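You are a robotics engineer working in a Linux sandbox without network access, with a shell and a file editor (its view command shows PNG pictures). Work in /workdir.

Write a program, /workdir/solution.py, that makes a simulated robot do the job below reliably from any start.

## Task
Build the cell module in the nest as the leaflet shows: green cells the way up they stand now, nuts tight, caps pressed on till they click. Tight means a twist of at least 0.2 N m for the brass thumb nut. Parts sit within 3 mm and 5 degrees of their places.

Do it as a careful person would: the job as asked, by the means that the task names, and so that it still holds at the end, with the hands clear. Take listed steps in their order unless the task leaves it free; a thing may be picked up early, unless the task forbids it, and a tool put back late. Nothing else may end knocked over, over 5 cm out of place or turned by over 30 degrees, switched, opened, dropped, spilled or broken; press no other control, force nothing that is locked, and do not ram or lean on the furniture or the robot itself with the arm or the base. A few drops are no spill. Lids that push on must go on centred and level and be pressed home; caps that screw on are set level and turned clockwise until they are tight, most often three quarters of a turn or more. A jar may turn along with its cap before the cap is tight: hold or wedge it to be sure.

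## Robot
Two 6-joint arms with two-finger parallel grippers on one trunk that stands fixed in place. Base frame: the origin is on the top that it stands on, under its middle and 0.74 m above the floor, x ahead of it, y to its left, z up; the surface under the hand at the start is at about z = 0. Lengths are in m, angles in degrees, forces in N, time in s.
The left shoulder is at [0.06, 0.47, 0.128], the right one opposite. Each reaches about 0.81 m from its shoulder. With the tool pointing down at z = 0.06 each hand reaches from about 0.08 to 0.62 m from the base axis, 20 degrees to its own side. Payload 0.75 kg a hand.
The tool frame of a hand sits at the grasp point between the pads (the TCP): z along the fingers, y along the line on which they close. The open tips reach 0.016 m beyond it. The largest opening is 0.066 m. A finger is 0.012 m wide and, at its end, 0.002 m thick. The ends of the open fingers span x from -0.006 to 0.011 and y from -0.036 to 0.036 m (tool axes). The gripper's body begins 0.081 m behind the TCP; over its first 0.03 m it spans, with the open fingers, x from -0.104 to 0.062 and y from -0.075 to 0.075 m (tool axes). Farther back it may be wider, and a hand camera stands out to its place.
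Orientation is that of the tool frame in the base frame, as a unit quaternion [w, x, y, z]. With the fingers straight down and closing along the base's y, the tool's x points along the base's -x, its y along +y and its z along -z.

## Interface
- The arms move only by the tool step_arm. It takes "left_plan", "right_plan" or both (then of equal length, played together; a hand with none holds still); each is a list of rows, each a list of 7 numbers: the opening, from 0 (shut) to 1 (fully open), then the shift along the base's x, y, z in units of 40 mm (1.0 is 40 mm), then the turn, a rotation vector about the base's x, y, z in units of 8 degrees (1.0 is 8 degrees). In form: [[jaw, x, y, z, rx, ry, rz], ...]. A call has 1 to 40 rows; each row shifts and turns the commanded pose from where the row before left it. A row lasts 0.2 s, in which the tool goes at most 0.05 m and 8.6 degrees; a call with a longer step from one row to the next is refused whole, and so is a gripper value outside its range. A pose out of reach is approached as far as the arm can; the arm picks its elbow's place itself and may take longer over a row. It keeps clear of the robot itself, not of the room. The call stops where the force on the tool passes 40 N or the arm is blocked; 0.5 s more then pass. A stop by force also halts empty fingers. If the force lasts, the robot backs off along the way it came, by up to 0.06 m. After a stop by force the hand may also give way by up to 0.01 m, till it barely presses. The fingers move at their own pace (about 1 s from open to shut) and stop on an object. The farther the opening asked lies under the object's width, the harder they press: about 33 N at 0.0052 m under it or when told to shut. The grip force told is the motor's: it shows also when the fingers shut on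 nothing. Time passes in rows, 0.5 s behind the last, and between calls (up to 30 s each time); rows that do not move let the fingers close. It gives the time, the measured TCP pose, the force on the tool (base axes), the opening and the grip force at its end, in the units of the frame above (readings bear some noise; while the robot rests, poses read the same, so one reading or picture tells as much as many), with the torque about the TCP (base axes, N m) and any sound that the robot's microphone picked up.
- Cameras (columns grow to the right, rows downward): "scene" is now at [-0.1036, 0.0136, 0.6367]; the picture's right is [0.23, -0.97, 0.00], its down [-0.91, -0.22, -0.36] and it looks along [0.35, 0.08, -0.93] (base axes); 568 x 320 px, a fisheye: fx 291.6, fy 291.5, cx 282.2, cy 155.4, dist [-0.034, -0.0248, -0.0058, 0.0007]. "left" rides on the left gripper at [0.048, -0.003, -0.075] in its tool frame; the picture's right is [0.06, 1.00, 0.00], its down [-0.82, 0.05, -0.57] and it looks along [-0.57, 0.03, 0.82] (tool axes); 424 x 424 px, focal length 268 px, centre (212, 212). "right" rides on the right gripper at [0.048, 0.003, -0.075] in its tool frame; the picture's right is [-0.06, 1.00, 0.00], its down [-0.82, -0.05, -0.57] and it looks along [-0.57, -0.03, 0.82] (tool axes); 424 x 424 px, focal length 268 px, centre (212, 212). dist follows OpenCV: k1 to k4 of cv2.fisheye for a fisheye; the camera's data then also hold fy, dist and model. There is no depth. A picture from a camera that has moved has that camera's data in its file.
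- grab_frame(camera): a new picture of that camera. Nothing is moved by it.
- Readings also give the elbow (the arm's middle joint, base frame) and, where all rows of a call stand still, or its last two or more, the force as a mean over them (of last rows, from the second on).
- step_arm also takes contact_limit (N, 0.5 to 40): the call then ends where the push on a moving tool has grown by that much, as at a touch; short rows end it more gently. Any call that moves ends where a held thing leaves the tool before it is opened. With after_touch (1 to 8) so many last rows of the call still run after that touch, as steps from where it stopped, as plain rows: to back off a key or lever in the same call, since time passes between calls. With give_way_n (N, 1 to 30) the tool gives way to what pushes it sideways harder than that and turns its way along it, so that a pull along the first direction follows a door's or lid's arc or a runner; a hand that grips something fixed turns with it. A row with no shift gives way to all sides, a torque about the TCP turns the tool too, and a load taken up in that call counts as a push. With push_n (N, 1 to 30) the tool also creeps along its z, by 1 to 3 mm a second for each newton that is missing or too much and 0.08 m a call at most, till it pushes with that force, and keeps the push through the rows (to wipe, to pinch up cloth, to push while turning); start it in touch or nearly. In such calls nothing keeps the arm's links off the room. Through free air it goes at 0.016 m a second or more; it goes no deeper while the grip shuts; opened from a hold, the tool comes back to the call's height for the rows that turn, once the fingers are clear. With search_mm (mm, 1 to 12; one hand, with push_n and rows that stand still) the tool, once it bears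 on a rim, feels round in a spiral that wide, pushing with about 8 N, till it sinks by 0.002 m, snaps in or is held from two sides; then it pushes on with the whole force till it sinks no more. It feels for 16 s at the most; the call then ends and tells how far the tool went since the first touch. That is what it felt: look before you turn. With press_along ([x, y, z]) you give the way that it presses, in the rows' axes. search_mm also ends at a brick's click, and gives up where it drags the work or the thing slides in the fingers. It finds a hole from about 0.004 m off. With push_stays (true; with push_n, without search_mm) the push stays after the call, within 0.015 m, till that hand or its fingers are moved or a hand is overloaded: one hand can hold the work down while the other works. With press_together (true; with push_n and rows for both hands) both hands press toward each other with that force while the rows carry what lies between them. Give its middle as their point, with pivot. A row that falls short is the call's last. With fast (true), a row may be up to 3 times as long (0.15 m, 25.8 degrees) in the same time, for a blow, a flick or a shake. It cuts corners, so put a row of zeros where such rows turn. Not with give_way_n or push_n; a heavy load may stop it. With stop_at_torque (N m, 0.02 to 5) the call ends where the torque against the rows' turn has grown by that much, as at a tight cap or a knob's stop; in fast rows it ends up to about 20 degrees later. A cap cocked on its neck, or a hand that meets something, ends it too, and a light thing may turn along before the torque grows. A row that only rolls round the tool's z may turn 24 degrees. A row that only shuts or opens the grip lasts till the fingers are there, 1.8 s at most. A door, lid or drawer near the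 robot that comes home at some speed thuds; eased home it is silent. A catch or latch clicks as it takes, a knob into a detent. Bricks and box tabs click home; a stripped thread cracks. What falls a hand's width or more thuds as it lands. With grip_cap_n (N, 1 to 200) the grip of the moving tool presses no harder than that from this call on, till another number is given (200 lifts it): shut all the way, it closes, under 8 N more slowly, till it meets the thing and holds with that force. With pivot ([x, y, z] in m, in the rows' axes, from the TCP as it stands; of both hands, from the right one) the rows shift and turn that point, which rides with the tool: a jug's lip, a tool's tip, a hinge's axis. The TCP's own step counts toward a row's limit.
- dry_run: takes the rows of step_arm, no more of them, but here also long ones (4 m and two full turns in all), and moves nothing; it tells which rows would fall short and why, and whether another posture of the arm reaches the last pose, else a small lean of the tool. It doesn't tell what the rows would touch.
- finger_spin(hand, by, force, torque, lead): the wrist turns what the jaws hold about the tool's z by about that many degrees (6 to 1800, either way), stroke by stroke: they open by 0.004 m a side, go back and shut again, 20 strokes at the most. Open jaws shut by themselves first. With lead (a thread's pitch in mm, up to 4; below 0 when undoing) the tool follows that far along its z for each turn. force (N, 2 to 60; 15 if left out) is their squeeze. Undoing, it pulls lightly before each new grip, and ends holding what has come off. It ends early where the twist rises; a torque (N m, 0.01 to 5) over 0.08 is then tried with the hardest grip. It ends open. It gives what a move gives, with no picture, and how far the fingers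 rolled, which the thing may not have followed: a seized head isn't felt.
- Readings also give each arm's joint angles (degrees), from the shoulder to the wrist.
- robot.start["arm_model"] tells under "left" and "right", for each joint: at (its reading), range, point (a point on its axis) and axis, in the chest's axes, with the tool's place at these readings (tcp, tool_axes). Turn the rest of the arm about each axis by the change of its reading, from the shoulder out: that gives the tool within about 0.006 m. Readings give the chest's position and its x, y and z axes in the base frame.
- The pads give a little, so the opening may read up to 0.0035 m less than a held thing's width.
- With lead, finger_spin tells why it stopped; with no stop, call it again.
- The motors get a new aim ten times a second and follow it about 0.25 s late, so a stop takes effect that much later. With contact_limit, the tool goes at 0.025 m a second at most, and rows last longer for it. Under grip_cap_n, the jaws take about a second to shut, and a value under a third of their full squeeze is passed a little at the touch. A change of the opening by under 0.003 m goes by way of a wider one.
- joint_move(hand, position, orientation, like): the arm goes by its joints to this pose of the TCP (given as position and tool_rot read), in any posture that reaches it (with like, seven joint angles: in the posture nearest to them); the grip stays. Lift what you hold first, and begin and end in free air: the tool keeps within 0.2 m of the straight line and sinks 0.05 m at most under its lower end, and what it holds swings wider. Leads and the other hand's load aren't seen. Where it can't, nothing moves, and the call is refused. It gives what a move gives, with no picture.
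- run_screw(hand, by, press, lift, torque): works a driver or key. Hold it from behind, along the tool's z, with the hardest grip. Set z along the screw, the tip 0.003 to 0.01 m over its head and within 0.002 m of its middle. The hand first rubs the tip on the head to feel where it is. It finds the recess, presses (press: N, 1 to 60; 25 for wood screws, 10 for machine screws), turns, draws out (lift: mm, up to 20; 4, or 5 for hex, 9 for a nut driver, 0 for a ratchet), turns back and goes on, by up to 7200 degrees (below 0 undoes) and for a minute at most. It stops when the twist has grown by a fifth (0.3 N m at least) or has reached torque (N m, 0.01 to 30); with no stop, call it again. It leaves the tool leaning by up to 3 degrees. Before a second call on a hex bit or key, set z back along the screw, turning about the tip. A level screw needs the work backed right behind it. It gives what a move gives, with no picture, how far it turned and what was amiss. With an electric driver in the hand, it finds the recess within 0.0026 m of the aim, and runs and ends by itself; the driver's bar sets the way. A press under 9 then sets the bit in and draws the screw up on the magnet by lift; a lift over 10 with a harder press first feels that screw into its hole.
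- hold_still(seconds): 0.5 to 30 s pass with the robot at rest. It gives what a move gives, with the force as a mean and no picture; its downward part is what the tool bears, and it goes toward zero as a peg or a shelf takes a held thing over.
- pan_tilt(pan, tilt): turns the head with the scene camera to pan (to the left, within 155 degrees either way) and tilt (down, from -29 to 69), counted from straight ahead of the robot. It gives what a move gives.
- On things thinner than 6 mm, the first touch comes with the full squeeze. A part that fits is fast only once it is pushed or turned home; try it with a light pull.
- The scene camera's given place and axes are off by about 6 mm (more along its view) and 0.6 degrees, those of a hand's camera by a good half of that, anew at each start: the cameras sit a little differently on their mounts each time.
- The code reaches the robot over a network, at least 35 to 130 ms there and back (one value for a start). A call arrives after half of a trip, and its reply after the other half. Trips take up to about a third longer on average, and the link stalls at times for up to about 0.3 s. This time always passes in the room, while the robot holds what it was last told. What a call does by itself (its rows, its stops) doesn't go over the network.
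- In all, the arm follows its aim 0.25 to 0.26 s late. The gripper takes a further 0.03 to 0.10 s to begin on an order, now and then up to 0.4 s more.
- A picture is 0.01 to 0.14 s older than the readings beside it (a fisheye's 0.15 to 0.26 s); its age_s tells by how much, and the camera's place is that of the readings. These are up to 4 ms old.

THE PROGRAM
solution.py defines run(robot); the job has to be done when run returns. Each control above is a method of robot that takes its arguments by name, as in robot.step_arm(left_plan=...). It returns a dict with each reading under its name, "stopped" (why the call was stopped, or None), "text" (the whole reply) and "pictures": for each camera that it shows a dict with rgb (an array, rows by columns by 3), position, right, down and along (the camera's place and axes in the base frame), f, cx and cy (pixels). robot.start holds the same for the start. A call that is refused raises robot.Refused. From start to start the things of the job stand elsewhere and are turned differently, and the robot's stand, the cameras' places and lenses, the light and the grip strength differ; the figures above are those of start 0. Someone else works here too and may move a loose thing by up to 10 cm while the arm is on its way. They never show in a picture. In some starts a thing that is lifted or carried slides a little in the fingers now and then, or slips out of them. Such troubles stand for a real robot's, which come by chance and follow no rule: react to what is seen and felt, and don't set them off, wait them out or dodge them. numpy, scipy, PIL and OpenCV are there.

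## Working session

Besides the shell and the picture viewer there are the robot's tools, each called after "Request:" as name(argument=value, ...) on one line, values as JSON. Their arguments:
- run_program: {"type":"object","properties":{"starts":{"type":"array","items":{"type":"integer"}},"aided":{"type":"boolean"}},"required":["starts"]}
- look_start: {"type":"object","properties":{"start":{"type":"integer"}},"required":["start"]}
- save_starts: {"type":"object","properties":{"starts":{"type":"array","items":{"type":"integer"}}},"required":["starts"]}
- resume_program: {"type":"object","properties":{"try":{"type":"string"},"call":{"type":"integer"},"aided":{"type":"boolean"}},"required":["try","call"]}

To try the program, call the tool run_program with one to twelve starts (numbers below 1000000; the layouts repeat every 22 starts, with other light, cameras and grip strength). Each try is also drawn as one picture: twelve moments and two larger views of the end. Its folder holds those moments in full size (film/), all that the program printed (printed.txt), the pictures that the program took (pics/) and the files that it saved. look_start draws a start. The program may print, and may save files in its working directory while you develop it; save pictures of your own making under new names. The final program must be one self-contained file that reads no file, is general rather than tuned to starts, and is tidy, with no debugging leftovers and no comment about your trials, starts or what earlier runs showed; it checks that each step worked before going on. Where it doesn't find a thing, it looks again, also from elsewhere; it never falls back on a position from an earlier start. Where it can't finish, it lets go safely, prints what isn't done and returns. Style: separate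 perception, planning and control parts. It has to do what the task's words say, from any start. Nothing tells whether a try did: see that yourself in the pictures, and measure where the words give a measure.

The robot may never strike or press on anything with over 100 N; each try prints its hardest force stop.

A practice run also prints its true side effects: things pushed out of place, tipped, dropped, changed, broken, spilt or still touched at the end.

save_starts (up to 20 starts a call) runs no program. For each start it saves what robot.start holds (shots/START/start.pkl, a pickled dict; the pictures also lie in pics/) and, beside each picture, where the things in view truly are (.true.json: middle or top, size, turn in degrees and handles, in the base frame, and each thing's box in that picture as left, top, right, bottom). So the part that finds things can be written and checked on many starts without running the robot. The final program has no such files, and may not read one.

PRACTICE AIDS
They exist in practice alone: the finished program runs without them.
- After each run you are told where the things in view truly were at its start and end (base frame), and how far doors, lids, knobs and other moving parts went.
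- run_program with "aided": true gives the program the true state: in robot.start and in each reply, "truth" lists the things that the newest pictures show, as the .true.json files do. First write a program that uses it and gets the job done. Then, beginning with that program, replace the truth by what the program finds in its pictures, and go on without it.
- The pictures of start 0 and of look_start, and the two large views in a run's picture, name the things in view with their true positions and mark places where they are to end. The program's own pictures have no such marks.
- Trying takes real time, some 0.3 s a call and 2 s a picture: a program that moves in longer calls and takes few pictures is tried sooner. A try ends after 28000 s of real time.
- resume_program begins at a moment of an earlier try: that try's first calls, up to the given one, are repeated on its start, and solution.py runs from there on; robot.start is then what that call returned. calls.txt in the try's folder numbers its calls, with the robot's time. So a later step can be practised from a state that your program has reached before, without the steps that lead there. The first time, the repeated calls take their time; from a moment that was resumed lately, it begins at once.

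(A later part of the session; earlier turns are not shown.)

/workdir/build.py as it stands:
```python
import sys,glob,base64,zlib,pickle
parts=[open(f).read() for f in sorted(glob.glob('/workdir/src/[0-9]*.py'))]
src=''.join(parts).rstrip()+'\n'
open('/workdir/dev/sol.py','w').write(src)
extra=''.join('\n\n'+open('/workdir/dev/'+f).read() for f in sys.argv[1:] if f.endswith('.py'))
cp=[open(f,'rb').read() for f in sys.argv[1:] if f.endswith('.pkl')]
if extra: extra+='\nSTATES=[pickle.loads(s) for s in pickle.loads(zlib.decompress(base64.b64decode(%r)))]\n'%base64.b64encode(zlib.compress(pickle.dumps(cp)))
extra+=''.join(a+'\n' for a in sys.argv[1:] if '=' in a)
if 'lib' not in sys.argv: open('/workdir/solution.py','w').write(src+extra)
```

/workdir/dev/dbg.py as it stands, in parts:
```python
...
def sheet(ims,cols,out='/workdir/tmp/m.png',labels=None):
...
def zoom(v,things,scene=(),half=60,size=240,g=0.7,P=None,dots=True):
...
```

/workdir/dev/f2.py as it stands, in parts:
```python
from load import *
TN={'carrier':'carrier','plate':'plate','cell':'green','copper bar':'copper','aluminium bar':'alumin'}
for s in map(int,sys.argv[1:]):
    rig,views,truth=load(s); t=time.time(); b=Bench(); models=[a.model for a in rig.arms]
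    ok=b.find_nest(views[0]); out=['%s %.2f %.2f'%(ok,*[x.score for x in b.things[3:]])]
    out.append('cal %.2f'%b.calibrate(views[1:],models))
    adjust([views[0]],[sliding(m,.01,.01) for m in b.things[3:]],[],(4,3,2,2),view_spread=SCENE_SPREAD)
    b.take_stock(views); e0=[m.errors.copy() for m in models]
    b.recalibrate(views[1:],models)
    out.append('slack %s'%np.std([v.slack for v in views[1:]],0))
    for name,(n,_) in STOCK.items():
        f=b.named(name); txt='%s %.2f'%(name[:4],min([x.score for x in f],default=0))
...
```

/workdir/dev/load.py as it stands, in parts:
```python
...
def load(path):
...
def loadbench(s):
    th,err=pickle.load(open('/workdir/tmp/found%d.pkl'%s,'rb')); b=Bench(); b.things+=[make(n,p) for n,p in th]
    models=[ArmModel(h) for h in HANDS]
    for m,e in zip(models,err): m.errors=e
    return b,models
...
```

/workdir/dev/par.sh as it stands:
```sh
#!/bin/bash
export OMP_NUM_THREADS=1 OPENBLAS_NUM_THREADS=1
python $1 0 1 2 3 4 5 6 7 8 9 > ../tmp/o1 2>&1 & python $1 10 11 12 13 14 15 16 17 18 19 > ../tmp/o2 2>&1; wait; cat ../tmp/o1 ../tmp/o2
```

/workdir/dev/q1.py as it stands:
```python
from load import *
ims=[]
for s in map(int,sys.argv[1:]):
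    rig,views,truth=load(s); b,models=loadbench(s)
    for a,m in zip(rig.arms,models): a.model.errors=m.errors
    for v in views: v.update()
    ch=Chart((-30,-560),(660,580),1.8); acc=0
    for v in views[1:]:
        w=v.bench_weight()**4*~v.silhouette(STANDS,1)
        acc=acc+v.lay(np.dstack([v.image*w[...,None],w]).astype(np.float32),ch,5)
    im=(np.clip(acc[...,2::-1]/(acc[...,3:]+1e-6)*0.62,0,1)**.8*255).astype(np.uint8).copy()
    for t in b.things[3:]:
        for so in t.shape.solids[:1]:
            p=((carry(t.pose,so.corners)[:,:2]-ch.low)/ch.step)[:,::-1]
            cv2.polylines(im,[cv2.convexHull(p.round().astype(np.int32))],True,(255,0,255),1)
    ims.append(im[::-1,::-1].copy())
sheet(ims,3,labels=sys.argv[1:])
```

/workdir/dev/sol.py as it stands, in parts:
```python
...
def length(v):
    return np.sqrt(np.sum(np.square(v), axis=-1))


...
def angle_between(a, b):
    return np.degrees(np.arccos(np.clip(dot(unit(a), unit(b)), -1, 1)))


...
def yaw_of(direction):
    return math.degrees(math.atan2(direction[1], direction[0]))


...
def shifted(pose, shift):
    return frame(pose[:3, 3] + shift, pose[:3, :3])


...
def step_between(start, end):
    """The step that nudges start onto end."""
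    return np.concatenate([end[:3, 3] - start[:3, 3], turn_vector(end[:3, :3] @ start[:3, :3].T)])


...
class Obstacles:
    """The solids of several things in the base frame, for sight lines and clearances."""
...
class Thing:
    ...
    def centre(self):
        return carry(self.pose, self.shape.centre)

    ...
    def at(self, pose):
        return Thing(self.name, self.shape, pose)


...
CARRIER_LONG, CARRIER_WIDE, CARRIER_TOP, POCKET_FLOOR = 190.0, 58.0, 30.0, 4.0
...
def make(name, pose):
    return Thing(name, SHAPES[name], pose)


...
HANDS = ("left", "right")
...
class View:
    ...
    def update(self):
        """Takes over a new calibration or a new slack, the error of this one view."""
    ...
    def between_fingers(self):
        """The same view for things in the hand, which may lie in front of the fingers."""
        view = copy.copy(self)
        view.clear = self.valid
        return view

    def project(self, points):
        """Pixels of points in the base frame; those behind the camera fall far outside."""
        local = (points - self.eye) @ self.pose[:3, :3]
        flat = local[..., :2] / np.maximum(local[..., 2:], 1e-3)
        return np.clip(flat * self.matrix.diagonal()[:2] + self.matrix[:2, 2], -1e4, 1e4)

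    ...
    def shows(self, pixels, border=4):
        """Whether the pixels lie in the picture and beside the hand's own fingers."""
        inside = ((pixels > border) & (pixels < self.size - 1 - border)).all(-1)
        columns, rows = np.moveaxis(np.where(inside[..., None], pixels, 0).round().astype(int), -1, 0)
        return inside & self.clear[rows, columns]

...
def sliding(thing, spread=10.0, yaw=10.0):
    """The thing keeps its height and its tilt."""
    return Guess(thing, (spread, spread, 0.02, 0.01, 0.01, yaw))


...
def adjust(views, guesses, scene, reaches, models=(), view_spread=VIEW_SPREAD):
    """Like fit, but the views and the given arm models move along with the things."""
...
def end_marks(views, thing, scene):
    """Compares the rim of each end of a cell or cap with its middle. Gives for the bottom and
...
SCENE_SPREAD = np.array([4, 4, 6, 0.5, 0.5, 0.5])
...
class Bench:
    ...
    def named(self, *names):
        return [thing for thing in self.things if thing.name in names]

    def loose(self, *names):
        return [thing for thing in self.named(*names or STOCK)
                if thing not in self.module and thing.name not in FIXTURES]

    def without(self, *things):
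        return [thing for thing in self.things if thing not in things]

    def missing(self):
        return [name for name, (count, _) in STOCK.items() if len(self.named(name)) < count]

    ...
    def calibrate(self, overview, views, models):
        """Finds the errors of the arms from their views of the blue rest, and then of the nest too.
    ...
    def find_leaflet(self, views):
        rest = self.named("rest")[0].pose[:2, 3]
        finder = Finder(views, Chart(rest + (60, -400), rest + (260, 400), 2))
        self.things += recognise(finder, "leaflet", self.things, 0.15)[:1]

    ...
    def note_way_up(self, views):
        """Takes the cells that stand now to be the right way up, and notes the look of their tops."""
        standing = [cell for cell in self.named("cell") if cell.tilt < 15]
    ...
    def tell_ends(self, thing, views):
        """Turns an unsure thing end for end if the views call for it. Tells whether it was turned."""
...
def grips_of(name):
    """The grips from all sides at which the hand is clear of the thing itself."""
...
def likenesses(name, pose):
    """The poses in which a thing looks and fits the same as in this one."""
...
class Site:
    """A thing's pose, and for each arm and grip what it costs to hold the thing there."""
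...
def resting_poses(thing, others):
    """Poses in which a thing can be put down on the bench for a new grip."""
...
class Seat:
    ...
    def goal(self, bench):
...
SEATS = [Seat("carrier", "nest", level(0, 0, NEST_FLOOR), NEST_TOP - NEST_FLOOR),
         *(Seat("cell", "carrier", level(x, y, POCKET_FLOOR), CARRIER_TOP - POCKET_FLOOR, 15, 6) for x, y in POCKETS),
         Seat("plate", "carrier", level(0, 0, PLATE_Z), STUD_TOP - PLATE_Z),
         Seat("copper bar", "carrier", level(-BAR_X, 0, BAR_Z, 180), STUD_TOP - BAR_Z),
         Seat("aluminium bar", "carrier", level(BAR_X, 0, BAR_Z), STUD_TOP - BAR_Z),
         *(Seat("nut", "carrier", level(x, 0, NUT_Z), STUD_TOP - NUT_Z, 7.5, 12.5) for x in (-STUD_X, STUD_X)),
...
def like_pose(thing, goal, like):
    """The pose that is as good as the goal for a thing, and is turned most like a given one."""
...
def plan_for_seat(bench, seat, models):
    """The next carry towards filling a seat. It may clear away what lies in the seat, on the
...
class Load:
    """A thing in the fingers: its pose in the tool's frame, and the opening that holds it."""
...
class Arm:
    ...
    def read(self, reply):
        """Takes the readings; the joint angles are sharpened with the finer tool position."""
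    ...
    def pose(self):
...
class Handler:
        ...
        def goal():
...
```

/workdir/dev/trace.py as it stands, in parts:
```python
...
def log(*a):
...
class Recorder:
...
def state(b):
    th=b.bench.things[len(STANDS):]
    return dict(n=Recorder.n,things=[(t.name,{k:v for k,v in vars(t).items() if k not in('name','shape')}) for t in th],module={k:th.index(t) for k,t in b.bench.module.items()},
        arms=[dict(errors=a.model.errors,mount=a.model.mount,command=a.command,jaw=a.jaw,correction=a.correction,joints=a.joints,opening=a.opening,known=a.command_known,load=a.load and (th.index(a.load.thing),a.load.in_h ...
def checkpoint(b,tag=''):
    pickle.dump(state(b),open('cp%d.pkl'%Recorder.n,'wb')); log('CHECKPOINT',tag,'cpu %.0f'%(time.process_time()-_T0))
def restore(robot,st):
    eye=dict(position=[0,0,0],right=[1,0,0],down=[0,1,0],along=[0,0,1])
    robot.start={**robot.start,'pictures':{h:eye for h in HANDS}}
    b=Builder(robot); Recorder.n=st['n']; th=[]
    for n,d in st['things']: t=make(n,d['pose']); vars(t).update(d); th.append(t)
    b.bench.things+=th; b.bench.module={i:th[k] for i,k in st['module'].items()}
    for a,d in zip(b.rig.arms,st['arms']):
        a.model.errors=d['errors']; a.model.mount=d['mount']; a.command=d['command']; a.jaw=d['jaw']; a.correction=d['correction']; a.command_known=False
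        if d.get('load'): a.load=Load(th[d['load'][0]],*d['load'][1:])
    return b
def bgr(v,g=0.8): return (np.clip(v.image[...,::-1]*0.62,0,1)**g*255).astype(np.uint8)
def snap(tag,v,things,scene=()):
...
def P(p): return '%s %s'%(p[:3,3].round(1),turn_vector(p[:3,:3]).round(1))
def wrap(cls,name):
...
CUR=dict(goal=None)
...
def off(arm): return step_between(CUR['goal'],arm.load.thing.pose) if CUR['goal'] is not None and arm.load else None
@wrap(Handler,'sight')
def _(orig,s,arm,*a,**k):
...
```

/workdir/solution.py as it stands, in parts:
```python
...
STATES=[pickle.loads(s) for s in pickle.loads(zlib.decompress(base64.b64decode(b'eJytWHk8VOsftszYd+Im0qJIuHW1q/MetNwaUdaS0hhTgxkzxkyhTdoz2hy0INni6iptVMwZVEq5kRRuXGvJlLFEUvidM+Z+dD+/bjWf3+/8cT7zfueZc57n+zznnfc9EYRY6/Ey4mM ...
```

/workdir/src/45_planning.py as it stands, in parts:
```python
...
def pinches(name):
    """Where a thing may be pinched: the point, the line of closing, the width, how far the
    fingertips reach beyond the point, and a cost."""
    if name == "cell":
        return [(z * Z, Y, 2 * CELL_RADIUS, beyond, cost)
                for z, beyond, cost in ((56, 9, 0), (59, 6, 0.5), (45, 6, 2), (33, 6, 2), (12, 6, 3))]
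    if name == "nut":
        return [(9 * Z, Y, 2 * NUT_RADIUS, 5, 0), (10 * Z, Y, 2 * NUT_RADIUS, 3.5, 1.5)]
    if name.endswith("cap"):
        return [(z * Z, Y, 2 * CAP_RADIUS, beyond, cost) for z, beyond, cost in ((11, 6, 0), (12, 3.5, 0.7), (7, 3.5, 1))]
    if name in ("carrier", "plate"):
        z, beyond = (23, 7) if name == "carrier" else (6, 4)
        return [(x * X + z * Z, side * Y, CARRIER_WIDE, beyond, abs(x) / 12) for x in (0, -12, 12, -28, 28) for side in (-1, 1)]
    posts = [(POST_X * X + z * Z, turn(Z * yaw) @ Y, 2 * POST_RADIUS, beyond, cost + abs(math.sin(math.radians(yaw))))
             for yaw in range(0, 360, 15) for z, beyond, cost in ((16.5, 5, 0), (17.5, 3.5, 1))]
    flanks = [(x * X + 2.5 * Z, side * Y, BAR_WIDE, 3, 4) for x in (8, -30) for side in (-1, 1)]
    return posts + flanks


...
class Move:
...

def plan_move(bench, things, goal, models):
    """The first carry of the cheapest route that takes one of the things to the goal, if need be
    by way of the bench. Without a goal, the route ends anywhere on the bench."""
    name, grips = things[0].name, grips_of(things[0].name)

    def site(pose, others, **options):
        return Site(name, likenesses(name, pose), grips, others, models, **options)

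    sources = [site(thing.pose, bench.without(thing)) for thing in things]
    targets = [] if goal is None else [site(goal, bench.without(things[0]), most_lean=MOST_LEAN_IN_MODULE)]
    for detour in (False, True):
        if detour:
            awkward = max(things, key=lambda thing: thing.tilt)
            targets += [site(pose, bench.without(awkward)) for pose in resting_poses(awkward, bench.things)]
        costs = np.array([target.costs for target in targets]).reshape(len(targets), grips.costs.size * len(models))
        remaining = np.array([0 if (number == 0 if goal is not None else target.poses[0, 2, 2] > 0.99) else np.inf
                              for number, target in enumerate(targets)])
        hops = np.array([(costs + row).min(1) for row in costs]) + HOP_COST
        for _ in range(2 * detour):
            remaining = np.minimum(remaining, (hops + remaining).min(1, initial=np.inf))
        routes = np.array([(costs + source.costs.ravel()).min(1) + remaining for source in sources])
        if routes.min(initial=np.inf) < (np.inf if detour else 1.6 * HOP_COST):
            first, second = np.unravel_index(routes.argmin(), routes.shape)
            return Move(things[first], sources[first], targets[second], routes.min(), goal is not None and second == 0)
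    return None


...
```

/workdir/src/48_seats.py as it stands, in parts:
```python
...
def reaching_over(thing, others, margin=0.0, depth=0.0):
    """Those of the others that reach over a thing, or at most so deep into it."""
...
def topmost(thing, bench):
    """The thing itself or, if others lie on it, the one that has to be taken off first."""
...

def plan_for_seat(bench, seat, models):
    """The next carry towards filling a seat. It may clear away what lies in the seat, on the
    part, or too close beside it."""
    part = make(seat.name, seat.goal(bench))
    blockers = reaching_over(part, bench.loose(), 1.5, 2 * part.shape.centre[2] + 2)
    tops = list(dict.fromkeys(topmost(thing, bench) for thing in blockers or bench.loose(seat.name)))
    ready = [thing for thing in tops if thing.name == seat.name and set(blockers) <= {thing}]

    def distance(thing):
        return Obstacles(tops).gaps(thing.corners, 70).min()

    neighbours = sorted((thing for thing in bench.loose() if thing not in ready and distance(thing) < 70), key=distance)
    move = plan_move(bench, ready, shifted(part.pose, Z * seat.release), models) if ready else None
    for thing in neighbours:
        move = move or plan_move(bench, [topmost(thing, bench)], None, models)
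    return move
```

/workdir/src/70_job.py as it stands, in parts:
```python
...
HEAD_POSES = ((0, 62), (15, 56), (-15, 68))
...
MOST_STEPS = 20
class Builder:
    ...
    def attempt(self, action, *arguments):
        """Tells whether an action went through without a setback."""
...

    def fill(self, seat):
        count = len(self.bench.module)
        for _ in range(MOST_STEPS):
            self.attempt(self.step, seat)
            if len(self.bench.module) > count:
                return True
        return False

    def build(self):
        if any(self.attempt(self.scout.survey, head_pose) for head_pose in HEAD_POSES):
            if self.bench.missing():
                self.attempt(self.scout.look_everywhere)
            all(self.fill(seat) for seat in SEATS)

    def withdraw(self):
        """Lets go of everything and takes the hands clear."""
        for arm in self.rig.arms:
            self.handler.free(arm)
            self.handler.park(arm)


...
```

```bash
cd /workdir && python - <<'EOF'
p='src/70_job.py'; s=open(p).read()
old=s[s.index('    def fill(self'):s.index('    def withdraw(')]
new='''    def build(self):
        module, steps = self.bench.module, [0] * len(SEATS)
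        if not any(self.attempt(self.scout.survey, head_pose) for head_pose in HEAD_POSES):
            return
        if self.bench.missing():
            self.attempt(self.scout.look_everywhere)
        while len(module) < len(SEATS) and steps[len(module)] < MOST_STEPS:
            steps[len(module)] += 1
            self.attempt(self.step, SEATS[len(module)])

'''
s=s.replace(old,new); open(p,'w').write(s)

p='dev/trace.py'; s=open(p).read()
s=s.replace("module={k:th.index(t) for k,t in b.bench.module.items()},","module=[th.index(t) for t in b.bench.module],unsure=[i for i,t in enumerate(th) if t in b.bench.unsure],lost=[(t.name,t.pose) for t in b.bench.lost],heard=b.rig.heard,")
old=s[s.index('def restore('):s.index('def bgr(')]
new='''def restore(b,st):
    Recorder.n=st['n']; th=[]
    for n,d in st['things']: t=make(n,d['pose']); vars(t).update(d); th.append(t)
    b.bench.things+=th; m=st['module']; b.bench.module+=[th[k] for k in (m.values() if isinstance(m,dict) else m)]
    b.bench.unsure={th[k] for k in st.get('unsure',[])}; b.bench.lost=[make(*x) for x in st.get('lost',[])]; b.rig.heard=st.get('heard','')
    for a,d in zip(b.rig.arms,st['arms']):
        a.model.errors=d['errors']; a.model.mount=d['mount']; a.command=d['command']; a.jaw=d['jaw']; a.correction=d['correction']; a.command_known=False
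        if d.get('load'): a.load=Load(th[d['load'][0]],*d['load'][1:])
'''
s=s.replace(old,new)
s=s[:s.index("@wrap(Handler,'sight')")]+'''LAST={}
@wrap(Arm,'look')
def _(orig,s):
    LAST['view']=orig(s); return LAST['view']
@wrap(Arm,'read')
def _(orig,s,r):
    s.force=np.array(r[s.hand+'_wrist_force']); return orig(s,r)
@wrap(globals(),'credibility')
def _(orig,views,things,scene):
    sc=orig(views,things,scene); LAST['score']=sc.max()
    for t,x in zip(things,sc): t.score=x
    return sc
@wrap(Handler,'sight')
def _(orig,s,arm):
    g0=arm.load.in_hand; share=orig(s,arm); t=arm.load.thing; v=LAST['view']
    snap('sight',v.between_fingers(),[t,*s.bench.named('nest','rest'),*s.bench.module],[v.fingers,*s.bench.things])
    log('  sight %.2f'%share,'moved',step_between(g0,arm.load.in_hand),'slack',v.slack[:3],'off',off(arm)); return share
@wrap(Handler,'bring')
def _(orig,s,arm,*a,**k):
    r=orig(s,arm,*a,**k); log('    bring',off(arm),arm.force); return r
@wrap(Handler,'set_down')
def _(orig,s,arm,pose,opening):
    CUR['goal']=pose; log('  set_down',P(pose)); return orig(s,arm,pose,opening)
@wrap(Bench,'confirm')
def _(orig,s,t,views):
    p=t.pose; ok=orig(s,t,views); snap('confirm',views[-1],[t],s.things); log('  confirm',t.name,ok,'%.2f'%t.score,step_between(p,t.pose)); return ok
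@wrap(Bench,'find_over')
def _(orig,s,t,goal,hi,views,hiding=()):
    sc=orig(s,t,goal,hi,views,hiding); snap('over',views[-1],[t],[*s.things,*hiding]); m=t.corners-t.at(like_pose(t,goal,t.pose)).corners
    log('  over',t.name,'%.2f'%sc,step_between(goal,t.pose),'side %.1f up %.1f ptp %.1f'%(length(m[:,:2]).max(),m[:,2].mean(),np.ptp(m[:,2])),'slack',views[-1].slack[:3]); return sc
@wrap(Bench,'tell_ends')
def _(orig,s,t,views):
    m=end_marks(views,t,s.without(t)); r=orig(s,t,views); log('  ENDS',t.name,*m,'turned' if r else '','unsure' if t in s.unsure else '',P(t.pose)); return r
@wrap(Bench,'forget')
def _(orig,s,t):
    log('  FORGET',t.name,P(t.pose)); return orig(s,t)
@wrap(Bench,'add')
def _(orig,s,t):
    if Recorder.n>85 or t.tilt>15: log('  found',t.name,'%.2f'%getattr(t,'score',-1),P(t.pose),'tilt %.0f'%t.tilt)
    return orig(s,t)
@wrap(Arm,'roll')
def _(orig,s,a,stride,**k):
    q=s.rolled; r=orig(s,a,stride,**k)
    if a>0: log('    rolled %.1f to %.1f twist %.2f'%(s.rolled-q,s.rolled,s.twist),'%.1f'%s.opening,s.force)
    return r
@wrap(Arm,'set_fingers')
def _(orig,s,o):
    r=orig(s,o)
    if o==0: log('    shut %.1f'%s.opening,s.force)
    return r
@wrap(Scout,'look_everywhere')
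def _(orig,s):
    log('EVERYWHERE',s.bench.missing()); orig(s); log('  missing',s.bench.missing())
@wrap(Setback,'__init__')
def _(orig,s,*a):
    log('SETBACK',a[0]); orig(s,*a)
@wrap(Builder,'step')
def _(orig,s,seat):
    if len(s.bench.module)>=UPTO or Recorder.n>MAXCALLS: raise KeyboardInterrupt
    checkpoint(s,'%d %s t=%.0f'%(len(s.bench.module),seat.name,Recorder.last.get('clock',0) if hasattr(Recorder,'last') else 0)); return orig(s,seat)
@wrap(Builder,'__init__')
def _(orig,s,robot):
    if robot.start['clock']>1:
        eye=dict(position=[0,0,0],right=[1,0,0],down=[0,1,0],along=[0,0,1]); robot.start={**robot.start,'pictures':{h:eye for h in HANDS}}
    orig(s,robot); LAST['builder']=s
    if robot.start['clock']>1:
        j=np.concatenate([np.delete(robot.start[h+'_joint angles'],2) for h in HANDS])
        restore(s,min(STATES,key=lambda st:np.abs(np.concatenate([a['joints'] for a in st['arms']])-j).sum())); s.scout.survey=lambda pose:None
UPTO=99; MAXCALLS=2200
_run=run
def run(robot):
    try: _run(Recorder(robot))
    except KeyboardInterrupt: print('cut short at',len(LAST['builder'].bench.module))
    except Exception: log(traceback.format_exc()); print(traceback.format_exc()[-600:])
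    checkpoint(LAST['builder'],'end')
'''
open(p,'w').write(s)

p='dev/f2.py'; s=open(p).read()
s=s.replace("out=['%s %.2f %.2f'%(ok,*[x.score for x in b.things[3:]])]","out=[]").replace("b.calibrate(views[1:],models)","b.calibrate(views[0],views[1:],models)")
s=s.replace("    adjust([views[0]],[sliding(m,.01,.01) for m in b.things[3:]],[],(4,3,2,2),view_spread=SCENE_SPREAD)\n","    b.find_leaflet(views)\n")
s=s.replace("    out.append('slack %s'%np.std([v.slack for v in views[1:]],0))\n","    b.note_way_up(views[1:]); out.append(str(b.pale_end_up))\n    for x in list(b.unsure): b.tell_ends(x,views[1:])\n")
s=s.replace("from load import *\n","from load import *\nimport sol\n_c=sol.credibility\ndef cred(v,th,sc):\n    r=_c(v,th,sc)\n    for t,x in zip(th,r): t.score=x\n    return r\nsol.credibility=cred\n")
open(p,'w').write(s)
EOF
cat > dev/p1.py <<'EOF'
from load import *
def desc(m):
    if m is None: return 'NONE'
    a,b=m.start@m.grip,m.end@m.grip
    return '%s%.0f/%.0f c%.1f'%('LR'[m.arm],angle_between(a[:3,2],-Z),angle_between(b[:3,2],-Z),m.cost)
for s in map(int,sys.argv[1:]):
    b,models=loadbench(s); t=time.time(); out=[]
    for seat in SEATS:
        txt=seat.name[:3]+':'; show=False
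        for hop in range(6):
            if not b.loose(seat.name): txt+='MISSING'; show=True; break
            m=plan_for_seat(b,seat,models); txt+=('' if m is None or m.final else '(%s)'%m.thing.name[:3])+desc(m)+' '
            show|= m is None or not m.final or m.cost>2.5
            if m is None: break
            m.thing.pose=m.end
            if m.final: m.thing.pose=seat.goal(b); b.module.append(m.thing); break
        if show: out.append(txt)
    print(s,'%.0fs'%(time.time()-t),'| '.join(out),flush=True)
EOF
python build.py lib && cd dev && bash par.sh f2.py | cut -c1-190
```

```text
0 44s cal 0.93; True; rack 0.45; carr 0.81; plat 0.88; cell 0.53; nut 0.68; red  0.73; copp 0.87 t8; alum 0.83 t8; blac 0.84
1 35s cal 0.85; True; rack 0.42; carr 0.93; plat 0.86; cell 0.50; nut 0.74; red  0.69; copp 0.89; alum 0.88 t9; blac 0.84
2 33s cal 0.91; True; rack 0.44; carr 0.82; plat 0.81; cell 0.59; nut 0.70; red  0.72 t10; copp 0.84; alum 0.84; blac 0.89
3 29s cal 0.82; True; rack 0.40; carr 0.85; plat 0.88; cell 0.44; nut 0.76; red  0.71; copp 0.86; alum 0.88 t12; blac 0.82
4 33s cal 0.90; True; rack 0.39; carr 0.88; plat 0.97; cell 0.57; nut 0.76; red  0.65; copp 0.76 t13; alum 0.91; blac 0.87 t89
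5 38s cal 0.96; True; rack 0.36; carr 0.82; plat 0.63; cell 0.51; nut 0.62; red  0.55; copp 0.79 t8; alum 0.54 t11; blac 0.63
6 38s cal 0.96; True; rack 0.41; carr 0.83; plat 0.86; cell 0.52; nut 0.71; red  0.75; copp 0.84; alum 0.90 t7; blac 0.71 t85
7 33s cal 0.82; True; rack 0.38; carr 0.82; plat 0.89; cell 0.34; nut 0.67; red  0.72; copp 0.71 t51; alum 0.80 t11; blac 0.81
8 31s cal 0.87; True; rack 0.47; carr 0.75; plat 0.89; cell 0.42; nut 0.65; red  0.60; copp 0.85 t26; alum 0.71; blac 0.82
9 31s cal 0.82; True; rack 0.43; carr 0.78; plat 0.76; cell 0.48; nut 0.74; red  0.75; copp 0.85 t7; alum 0.83; blac 0.78
10 46s cal 0.87; True; rack 0.44; carr 0.73; plat 0.82; cell 0.51; nut 0.63; red  0.67; copp 0.82 t7; alum 0.75; blac 0.87
11 39s cal 0.99; True; rack 0.53; carr 0.78; plat 0.86; cell 0.53 FEW11; nut 0.72; red  0.57; copp 0.81 t13; alum 0.83; blac 0.76
12 30s cal 0.90; True; rack 0.44; carr 0.91; plat 0.77; cell 0.45; nut 0.77; red  0.65; copp 0.85 t19; alum 0.86; blac 0.76
13 30s cal 0.92; True; rack 0.51; carr 0.91; plat 0.96; cell 0.62; nut 0.69; red  0.74; copp 0.87 t14; alum 0.82; blac 0.83
14 34s cal 0.93; True; rack 0.42; carr 0.76; plat 0.75; cell 0.56; nut 0.68; red  0.73 t140; copp 0.83 t21; alum 0.85; blac 0.83
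15 42s cal 0.71; True; rack 0.45; carr 0.78; plat 0.88; cell 0.38; nut 0.81; red  0.82; copp 0.82 t37; alum 0.88; blac 0.64
16 37s cal 0.92; True; rack 0.58; carr 0.87; plat 0.88; cell 0.60; nut 0.73; red  0.71; copp 0.84 t12; alum 0.86; blac 0.87
17 33s cal 0.89; True; rack 0.59; carr 0.85; plat 0.89; cell 0.52; nut 0.67; red  0.67; copp 0.83; alum 0.00 FEW0; blac 0.86
18 31s cal 0.89; True; rack 0.36; carr 0.87; plat 0.91; cell 0.48; nut 0.76; red  0.72; copp 0.87; alum 0.88; blac 0.82
19 31s cal 0.72; True; rack 0.36; carr 0.69; plat 0.76; cell 0.37; nut 0.60; red  0.81; copp 0.88; alum 0.69; blac 0.82
```

```bash
cd /workdir/dev && bash par.sh p1.py
```

```text
0 20s pla:(alu)R8/0 c0.3 R0/0 c0.0 
1 18s 
2 18s cel:(cel)L1/0 c11.4 L52/38 c5.8 | pla:(alu)R2/0 c0.1 R0/0 c0.0 
3 13s 
4 16s cel:(cel)L1/0 c9.6 R52/38 c4.1 | cel:(cel)L0/0 c11.1 R52/38 c4.1 | bla:(bla)L9/8 c10.1 L45/45 c3.8 
5 16s pla:(alu)R2/10 c0.8 R0/0 c0.0 
6 14s pla:(alu)R7/0 c0.1 R0/0 c0.0 | bla:L40/45 c6.6 
7 14s cel:R45/45 c4.2 | pla:(alu)R4/10 c0.3 R0/0 c0.0 | cop:(cop)L9/60 c9.7 L0/0 c0.0 
8 15s 
9 14s 
10 19s cel:L45/45 c3.9 | pla:(alu)R2/0 c0.1 R0/0 c0.0 
11 15s cel:MISSING
12 15s 
13 16s car:(alu)L0/0 c0.0 R10/10 c1.1 | pla:(pla)R0/0 c8.8 L0/0 c0.0 
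14 13s red:(red)L35/15 c12.2 L52/38 c6.1 
15 14s 
16 19s car:(alu)L0/0 c0.0 R20/20 c1.0 | pla:(cop)R19/30 c2.1 (nut)R0/0 c0.0 NONE 
17 27s cel:(cel)L7/8 c9.9 R52/38 c4.1 | pla:(red)R0/0 c0.0 (red)R0/0 c0.0 (red)R0/0 c0.0 (red)R0/0 c0.0 (red)R0/0 c0.0 (red)R0/0 c0.0 | alu:MISSING
18 26s cel:(cel)L37/52 c8.9 L0/0 c0.5 | cel:(cel)L1/0 c9.8 R52/38 c4.1 | pla:(bla)R0/0 c0.0 (nut)R0/0 c0.0 (cop)L10/10 c0.2 NONE 
19 15s pla:(alu)R10/10 c0.5 R0/0 c0.0 | nut:NONE 
```

```bash
cd /workdir/dev && cat > p2.py <<'EOF'
from load import *
for s,name in ((16,'plate'),(17,'plate'),(18,'plate'),(13,'plate'),(19,'nut')):
    b,models=loadbench(s)
    for seat in SEATS:
        if seat.name==name: break
        t=b.loose(seat.name)[0]; t.pose=seat.goal(b); b.module.append(t)
    for t in b.loose(name):
        g=grips_of(name); src=Site(name,likenesses(name,t.pose),g,b.without(t),models); tg=Site(name,likenesses(name,seat.goal(b)),g,b.without(t),models,52)
        print(s,name,t.pose[:3,3],'yaw %.0f tilt %.0f'%(yaw_of(t.pose[:3,0]),t.tilt),'nest',b.named('nest')[0].pose[:2,3],'src',src.costs.min(1),'tg',tg.costs.min(1),'both',(src.costs+tg.costs).min(1))
        if name=='plate':
            rp=resting_poses(t,b.things); print('  spots',[p[:2,3].round() for p in rp[::8]])
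            print('  ',[ (round((Site(name,likenesses(name,p),g,b.without(t),models).costs).min(1).max(),1)) for p in rp[::2]])
EOF
python p2.py; python q1.py 16 17 18 19 7 2
```

```text
16 plate [ 394.98 -156.7    -0.  ] yaw 90 tilt 0 nest [279.19 102.54] src [inf  0.] tg [0.   0.29] both [inf inf]
  spots [array([ 221., -234.]), array([102., 144.]), array([ 148., -244.])]
   [np.float64(inf), np.float64(inf), np.float64(inf), np.float64(inf), np.float64(inf), np.float64(inf), np.float64(inf), np.float64(inf), np.float64(inf), np.float64(inf), np.float64(inf), np.float64(inf)]
17 plate [ 252.7  -294.29    0.  ] yaw 109 tilt 0 nest [227.22 100.72] src [ inf 0.01] tg [0.   0.25] both [inf inf]
  spots [array([ 424., -258.]), array([ 102., -139.]), array([ 438., -332.])]
   [np.float64(inf), np.float64(inf), np.float64(inf), np.float64(inf), np.float64(inf), np.float64(inf), np.float64(inf), np.float64(inf), np.float64(inf), np.float64(inf), np.float64(inf), np.float64(inf)]
18 plate [ 345.97 -184.96    0.  ] yaw 87 tilt 0 nest [270.76  99.34] src [inf  0.] tg [0.   0.26] both [inf inf]
  spots [array([ 137., -142.]), array([ 168., -209.]), array([102., 144.])]
   [np.float64(inf), np.float64(inf), np.float64(inf), np.float64(inf), np.float64(inf), np.float64(inf), np.float64(inf), np.float64(inf), np.float64(inf), np.float64(inf), np.float64(inf), np.float64(inf)]
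13 plate [ 448.66 -266.19    0.  ] yaw 59 tilt 0 nest [271.4   97.71] src [inf  0.] tg [0.   0.26] both [inf inf]
  spots [array([ 102., -206.]), array([ 232., -282.]), array([ 109., -132.])]
   [np.float64(inf), np.float64(inf), np.float64(inf), np.float64(inf), np.float64(inf), np.float64(inf), np.float64(inf), np.float64(inf), np.float64(inf), np.float64(2.4), np.float64(inf), np.float64(2.4)]
19 nut [ 86.4  -21.33  -0.  ] yaw -0 tilt 0 nest [ 168.24 -100.83] src [inf inf] tg [0. 0.] both [inf inf]
19 nut [376.27  45.47  -0.  ] yaw 0 tilt 0 nest [ 168.24 -100.83] src [0.01 0.14] tg [0. 0.] both [0.02 0.28]
```

View /workdir/tmp/m.png

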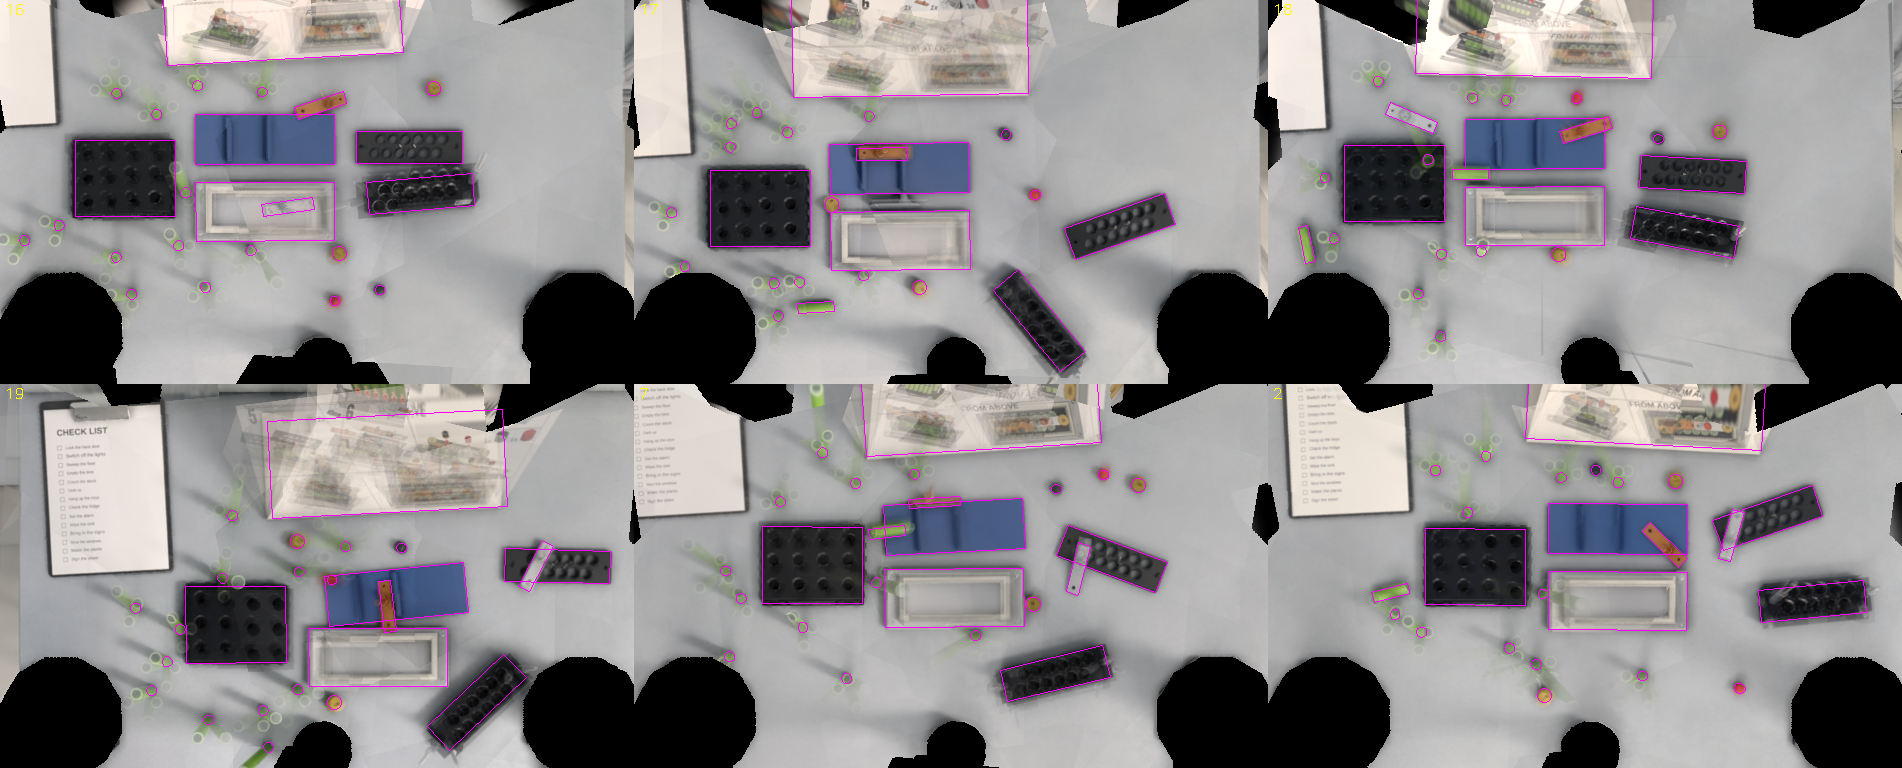

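```bash
cd /workdir && python - <<'EOF'
p='src/45_planning.py'; s=open(p).read()
old=s[s.index('    if name in ("carrier", "plate"):\n        z, beyond'):s.index('    posts = [(')]
new='''    if name in ("carrier", "plate"):
        depths = ((23, 7, 0),) if name == "carrier" else ((6, 3.5, 0), (7.5, 3, 1))
        return [(x * X + z * Z, side * Y, CARRIER_WIDE, beyond, cost + abs(x) / 12)
                for x in (0, -12, 12, -28, 28) for side in (-1, 1) for z, beyond, cost in depths]
'''
s=s.replace(old,new)
s=s.replace("for z, beyond, cost in ((16.5, 5, 0), (17.5, 3.5, 1))]","for z, beyond, cost in ((17, 4.5, 0), (17.5, 3.5, 1))]")
s=s.replace('''def plan_move(bench, things, goal, models):
    """The first carry of the cheapest route that takes one of the things to the goal, if need be
    by way of the bench. Without a goal, the route ends anywhere on the bench."""''','''def plan_move(bench, things, goal, models, to_come=()):
    """The first carry of the cheapest route that takes one of the things to the goal, if need be
    by way of the bench. Without a goal, it ends on the bench, clear also of the things to come."""''')
s=s.replace("            targets += [site(pose, bench.without(awkward)) for pose in resting_poses(awkward, bench.things)]",
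"""            targets += [site(pose, [*bench.without(awkward), *to_come])
                        for pose in resting_poses(awkward, [*bench.things, *to_come])]""")
open(p,'w').write(s)
p='src/48_seats.py'; s=open(p).read()
old=s[s.index('def plan_for_seat('):]
new='''def finished_module(bench):
    carrier = make("carrier", SEATS[0].goal(bench))
    return [carrier, *(make(seat.name, carrier.pose @ seat.pose) for seat in SEATS[1:])]


def hemmed_in(bench, models):
    """The loose parts that would be hard to grip once the module stands in the nest."""
    fixed = bench.without(*bench.loose()) + finished_module(bench)
    return [thing for thing in bench.loose() if thing.name != "carrier"
            and Site(thing.name, likenesses(thing.name, thing.pose), grips_of(thing.name), fixed, models).costs.min() > 5]


def plan_clearing(bench, things, models):
    """A carry that takes the first of the things that can be moved to a free place."""
    moves = (plan_move(bench, [topmost(thing, bench)], None, models, finished_module(bench)) for thing in things)
    return next(filter(None, moves), None)


def plan_for_seat(bench, seat, models):
    """The next carry towards filling a seat. It may clear away what would be hemmed in, or what
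    lies in the seat, on the part, or too close beside it."""
    part = make(seat.name, seat.goal(bench))
    blockers = reaching_over(part, bench.loose(), 1.5, 2 * part.shape.centre[2] + 2)
    wanted = blockers or bench.loose(seat.name)
    ready = [thing for thing in wanted
             if thing.name == seat.name and topmost(thing, bench) is thing and set(blockers) <= {thing}]
    gaps = {thing: Obstacles(wanted).gaps(thing.corners, 40).min() for thing in bench.loose() if thing not in ready}
    return (not bench.module and plan_clearing(bench, hemmed_in(bench, models), models)
            or ready and plan_move(bench, ready, shifted(part.pose, Z * seat.release), models)
            or plan_clearing(bench, sorted((thing for thing in gaps if gaps[thing] < 40), key=gaps.get), models))


'''
s=s.replace(old,new); open(p,'w').write(s)
EOF
python build.py lib; cd dev; bash par.sh p1.py
cat > q2.py <<'EOF'
from load import *
rig,views,truth=load(11); b,models=loadbench(11)
for a,m in zip(rig.arms,models): a.model.errors=m.errors
for v in views: v.update()
C=np.array([t.centre for t in b.named('cell')])
for t in truth:
    if 'green' in t['name'] and length(C-np.array(t['centre'])*1000).min()>8: print(t); P=np.array(t['centre'])*1000
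ims=[zoom(v,[],P=P,half=70,size=200) for v in views if v.shows(v.project(P))]
rig,views,truth=load(17); b,models=loadbench(17)
for a,m in zip(rig.arms,models): a.model.errors=m.errors
for v in views: v.update()
t=[t for t in truth if 'alum' in t['name']][0]; print(t); P=np.array(t['centre'])*1000
ims+=[zoom(v,[],P=P,half=60,size=200) for v in views if v.shows(v.project(P))]
sheet(ims,7)
EOF
python q2.py
```

```text
0 19s pla:(alu)R8/0 c0.3 R0/0 c0.0 
1 15s 
2 20s cel:(cel)L1/0 c11.4 L52/38 c5.8 | pla:(alu)R2/0 c0.1 R0/0 c0.0 
3 20s 
4 20s cel:(cel)L1/0 c9.6 R52/38 c4.1 | cel:(cel)L0/0 c11.1 R52/38 c4.1 | bla:(bla)L9/8 c10.1 L45/45 c3.8 
5 21s pla:(alu)R2/10 c0.8 R0/0 c0.0 
6 22s pla:(alu)R7/0 c0.1 R0/0 c0.0 | bla:L40/45 c6.6 
7 21s cel:R45/45 c4.2 | pla:(alu)R4/10 c0.3 R0/0 c0.0 | cop:(cop)L9/60 c9.6 L0/0 c0.0 
8 20s 
9 19s 
10 18s cel:L45/45 c3.9 | pla:(alu)R2/0 c0.1 R0/0 c0.0 
11 15s cel:MISSING
12 15s 
13 24s car:(alu)L0/0 c0.0 R10/10 c1.1 
14 17s red:(red)L35/15 c12.2 L52/38 c6.1 
15 18s 
16 24s car:(alu)L0/0 c0.0 R20/20 c1.0 
17 21s cel:(cel)L7/8 c9.9 R52/38 c4.1 | alu:MISSING
18 22s cel:(cel)L37/52 c8.9 L0/0 c0.5 | cel:(cel)L1/0 c9.8 R52/38 c4.1 
19 27s car:(nut)L15/15 c0.3 R0/0 c0.0 | pla:(alu)R10/10 c0.5 R0/0 c0.0 
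{'name': 'green battery cell', 'centre': [0.332, 0.392, 0.033], 'size': [0.018, 0.018, 0.065], 'yaw': -179.0, 'tilt': 0, 'foot_top_z': [0.0, 0.065]}
{'name': 'green battery cell', 'centre': [0.392, 0.113, 0.033], 'size': [0.018, 0.018, 0.065], 'yaw': 1.0, 'tilt': 0, 'foot_top_z': [0.0, 0.065]}
{'name': 'green battery cell', 'centre': [0.112, 0.207, 0.033], 'size': [0.018, 0.018, 0.065], 'yaw': 168.0, 'tilt': 0, 'foot_top_z': [0.0, 0.065]}
{'name': 'green battery cell', 'centre': [0.327, 0.334, 0.033], 'size': [0.018, 0.018, 0.065], 'yaw': 154.0, 'tilt': 0, 'foot_top_z': [0.0, 0.065]}
{'name': 'green battery cell', 'centre': [0.225, 0.404, 0.033], 'size': [0.018, 0.018, 0.065], 'yaw': 116.0, 'tilt': 0, 'foot_top_z': [0.0, 0.065]}
{'name': 'green battery cell', 'centre': [0.104, 0.288, 0.033], 'size': [0.018, 0.018, 0.065], 'yaw': -158.0, 'tilt': 0, 'foot_top_z': [0.0, 0.065]}
{'name': 'green battery cell', 'centre': [0.465, 0.12, 0.033], 'size': [0.018, 0.018, 0.065], 'yaw': -55.0, 'tilt': 0, 'foot_top_z': [0.0, 0.065]}
{'name': 'green battery cell', 'centre': [0.032, 0.087, 0.033], 'size': [0.018, 0.018, 0.065], 'yaw': 139.0, 'tilt': 0, 'foot_top_z': [0.0, 0.065]}
{'name': 'green battery cell', 'centre': [0.387, 0.184, 0.033], 'size': [0.018, 0.018, 0.065], 'yaw': 71.0, 'tilt': 0, 'foot_top_z': [0.0, 0.065]}
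{'name': 'aluminium busbar', 'centre': [0.299, 0.107, 0.008], 'size': [0.092, 0.022, 0.021], 'yaw': 90.0, 'tilt': 110, 'foot_top_z': [-0.006, 0.022]}
```

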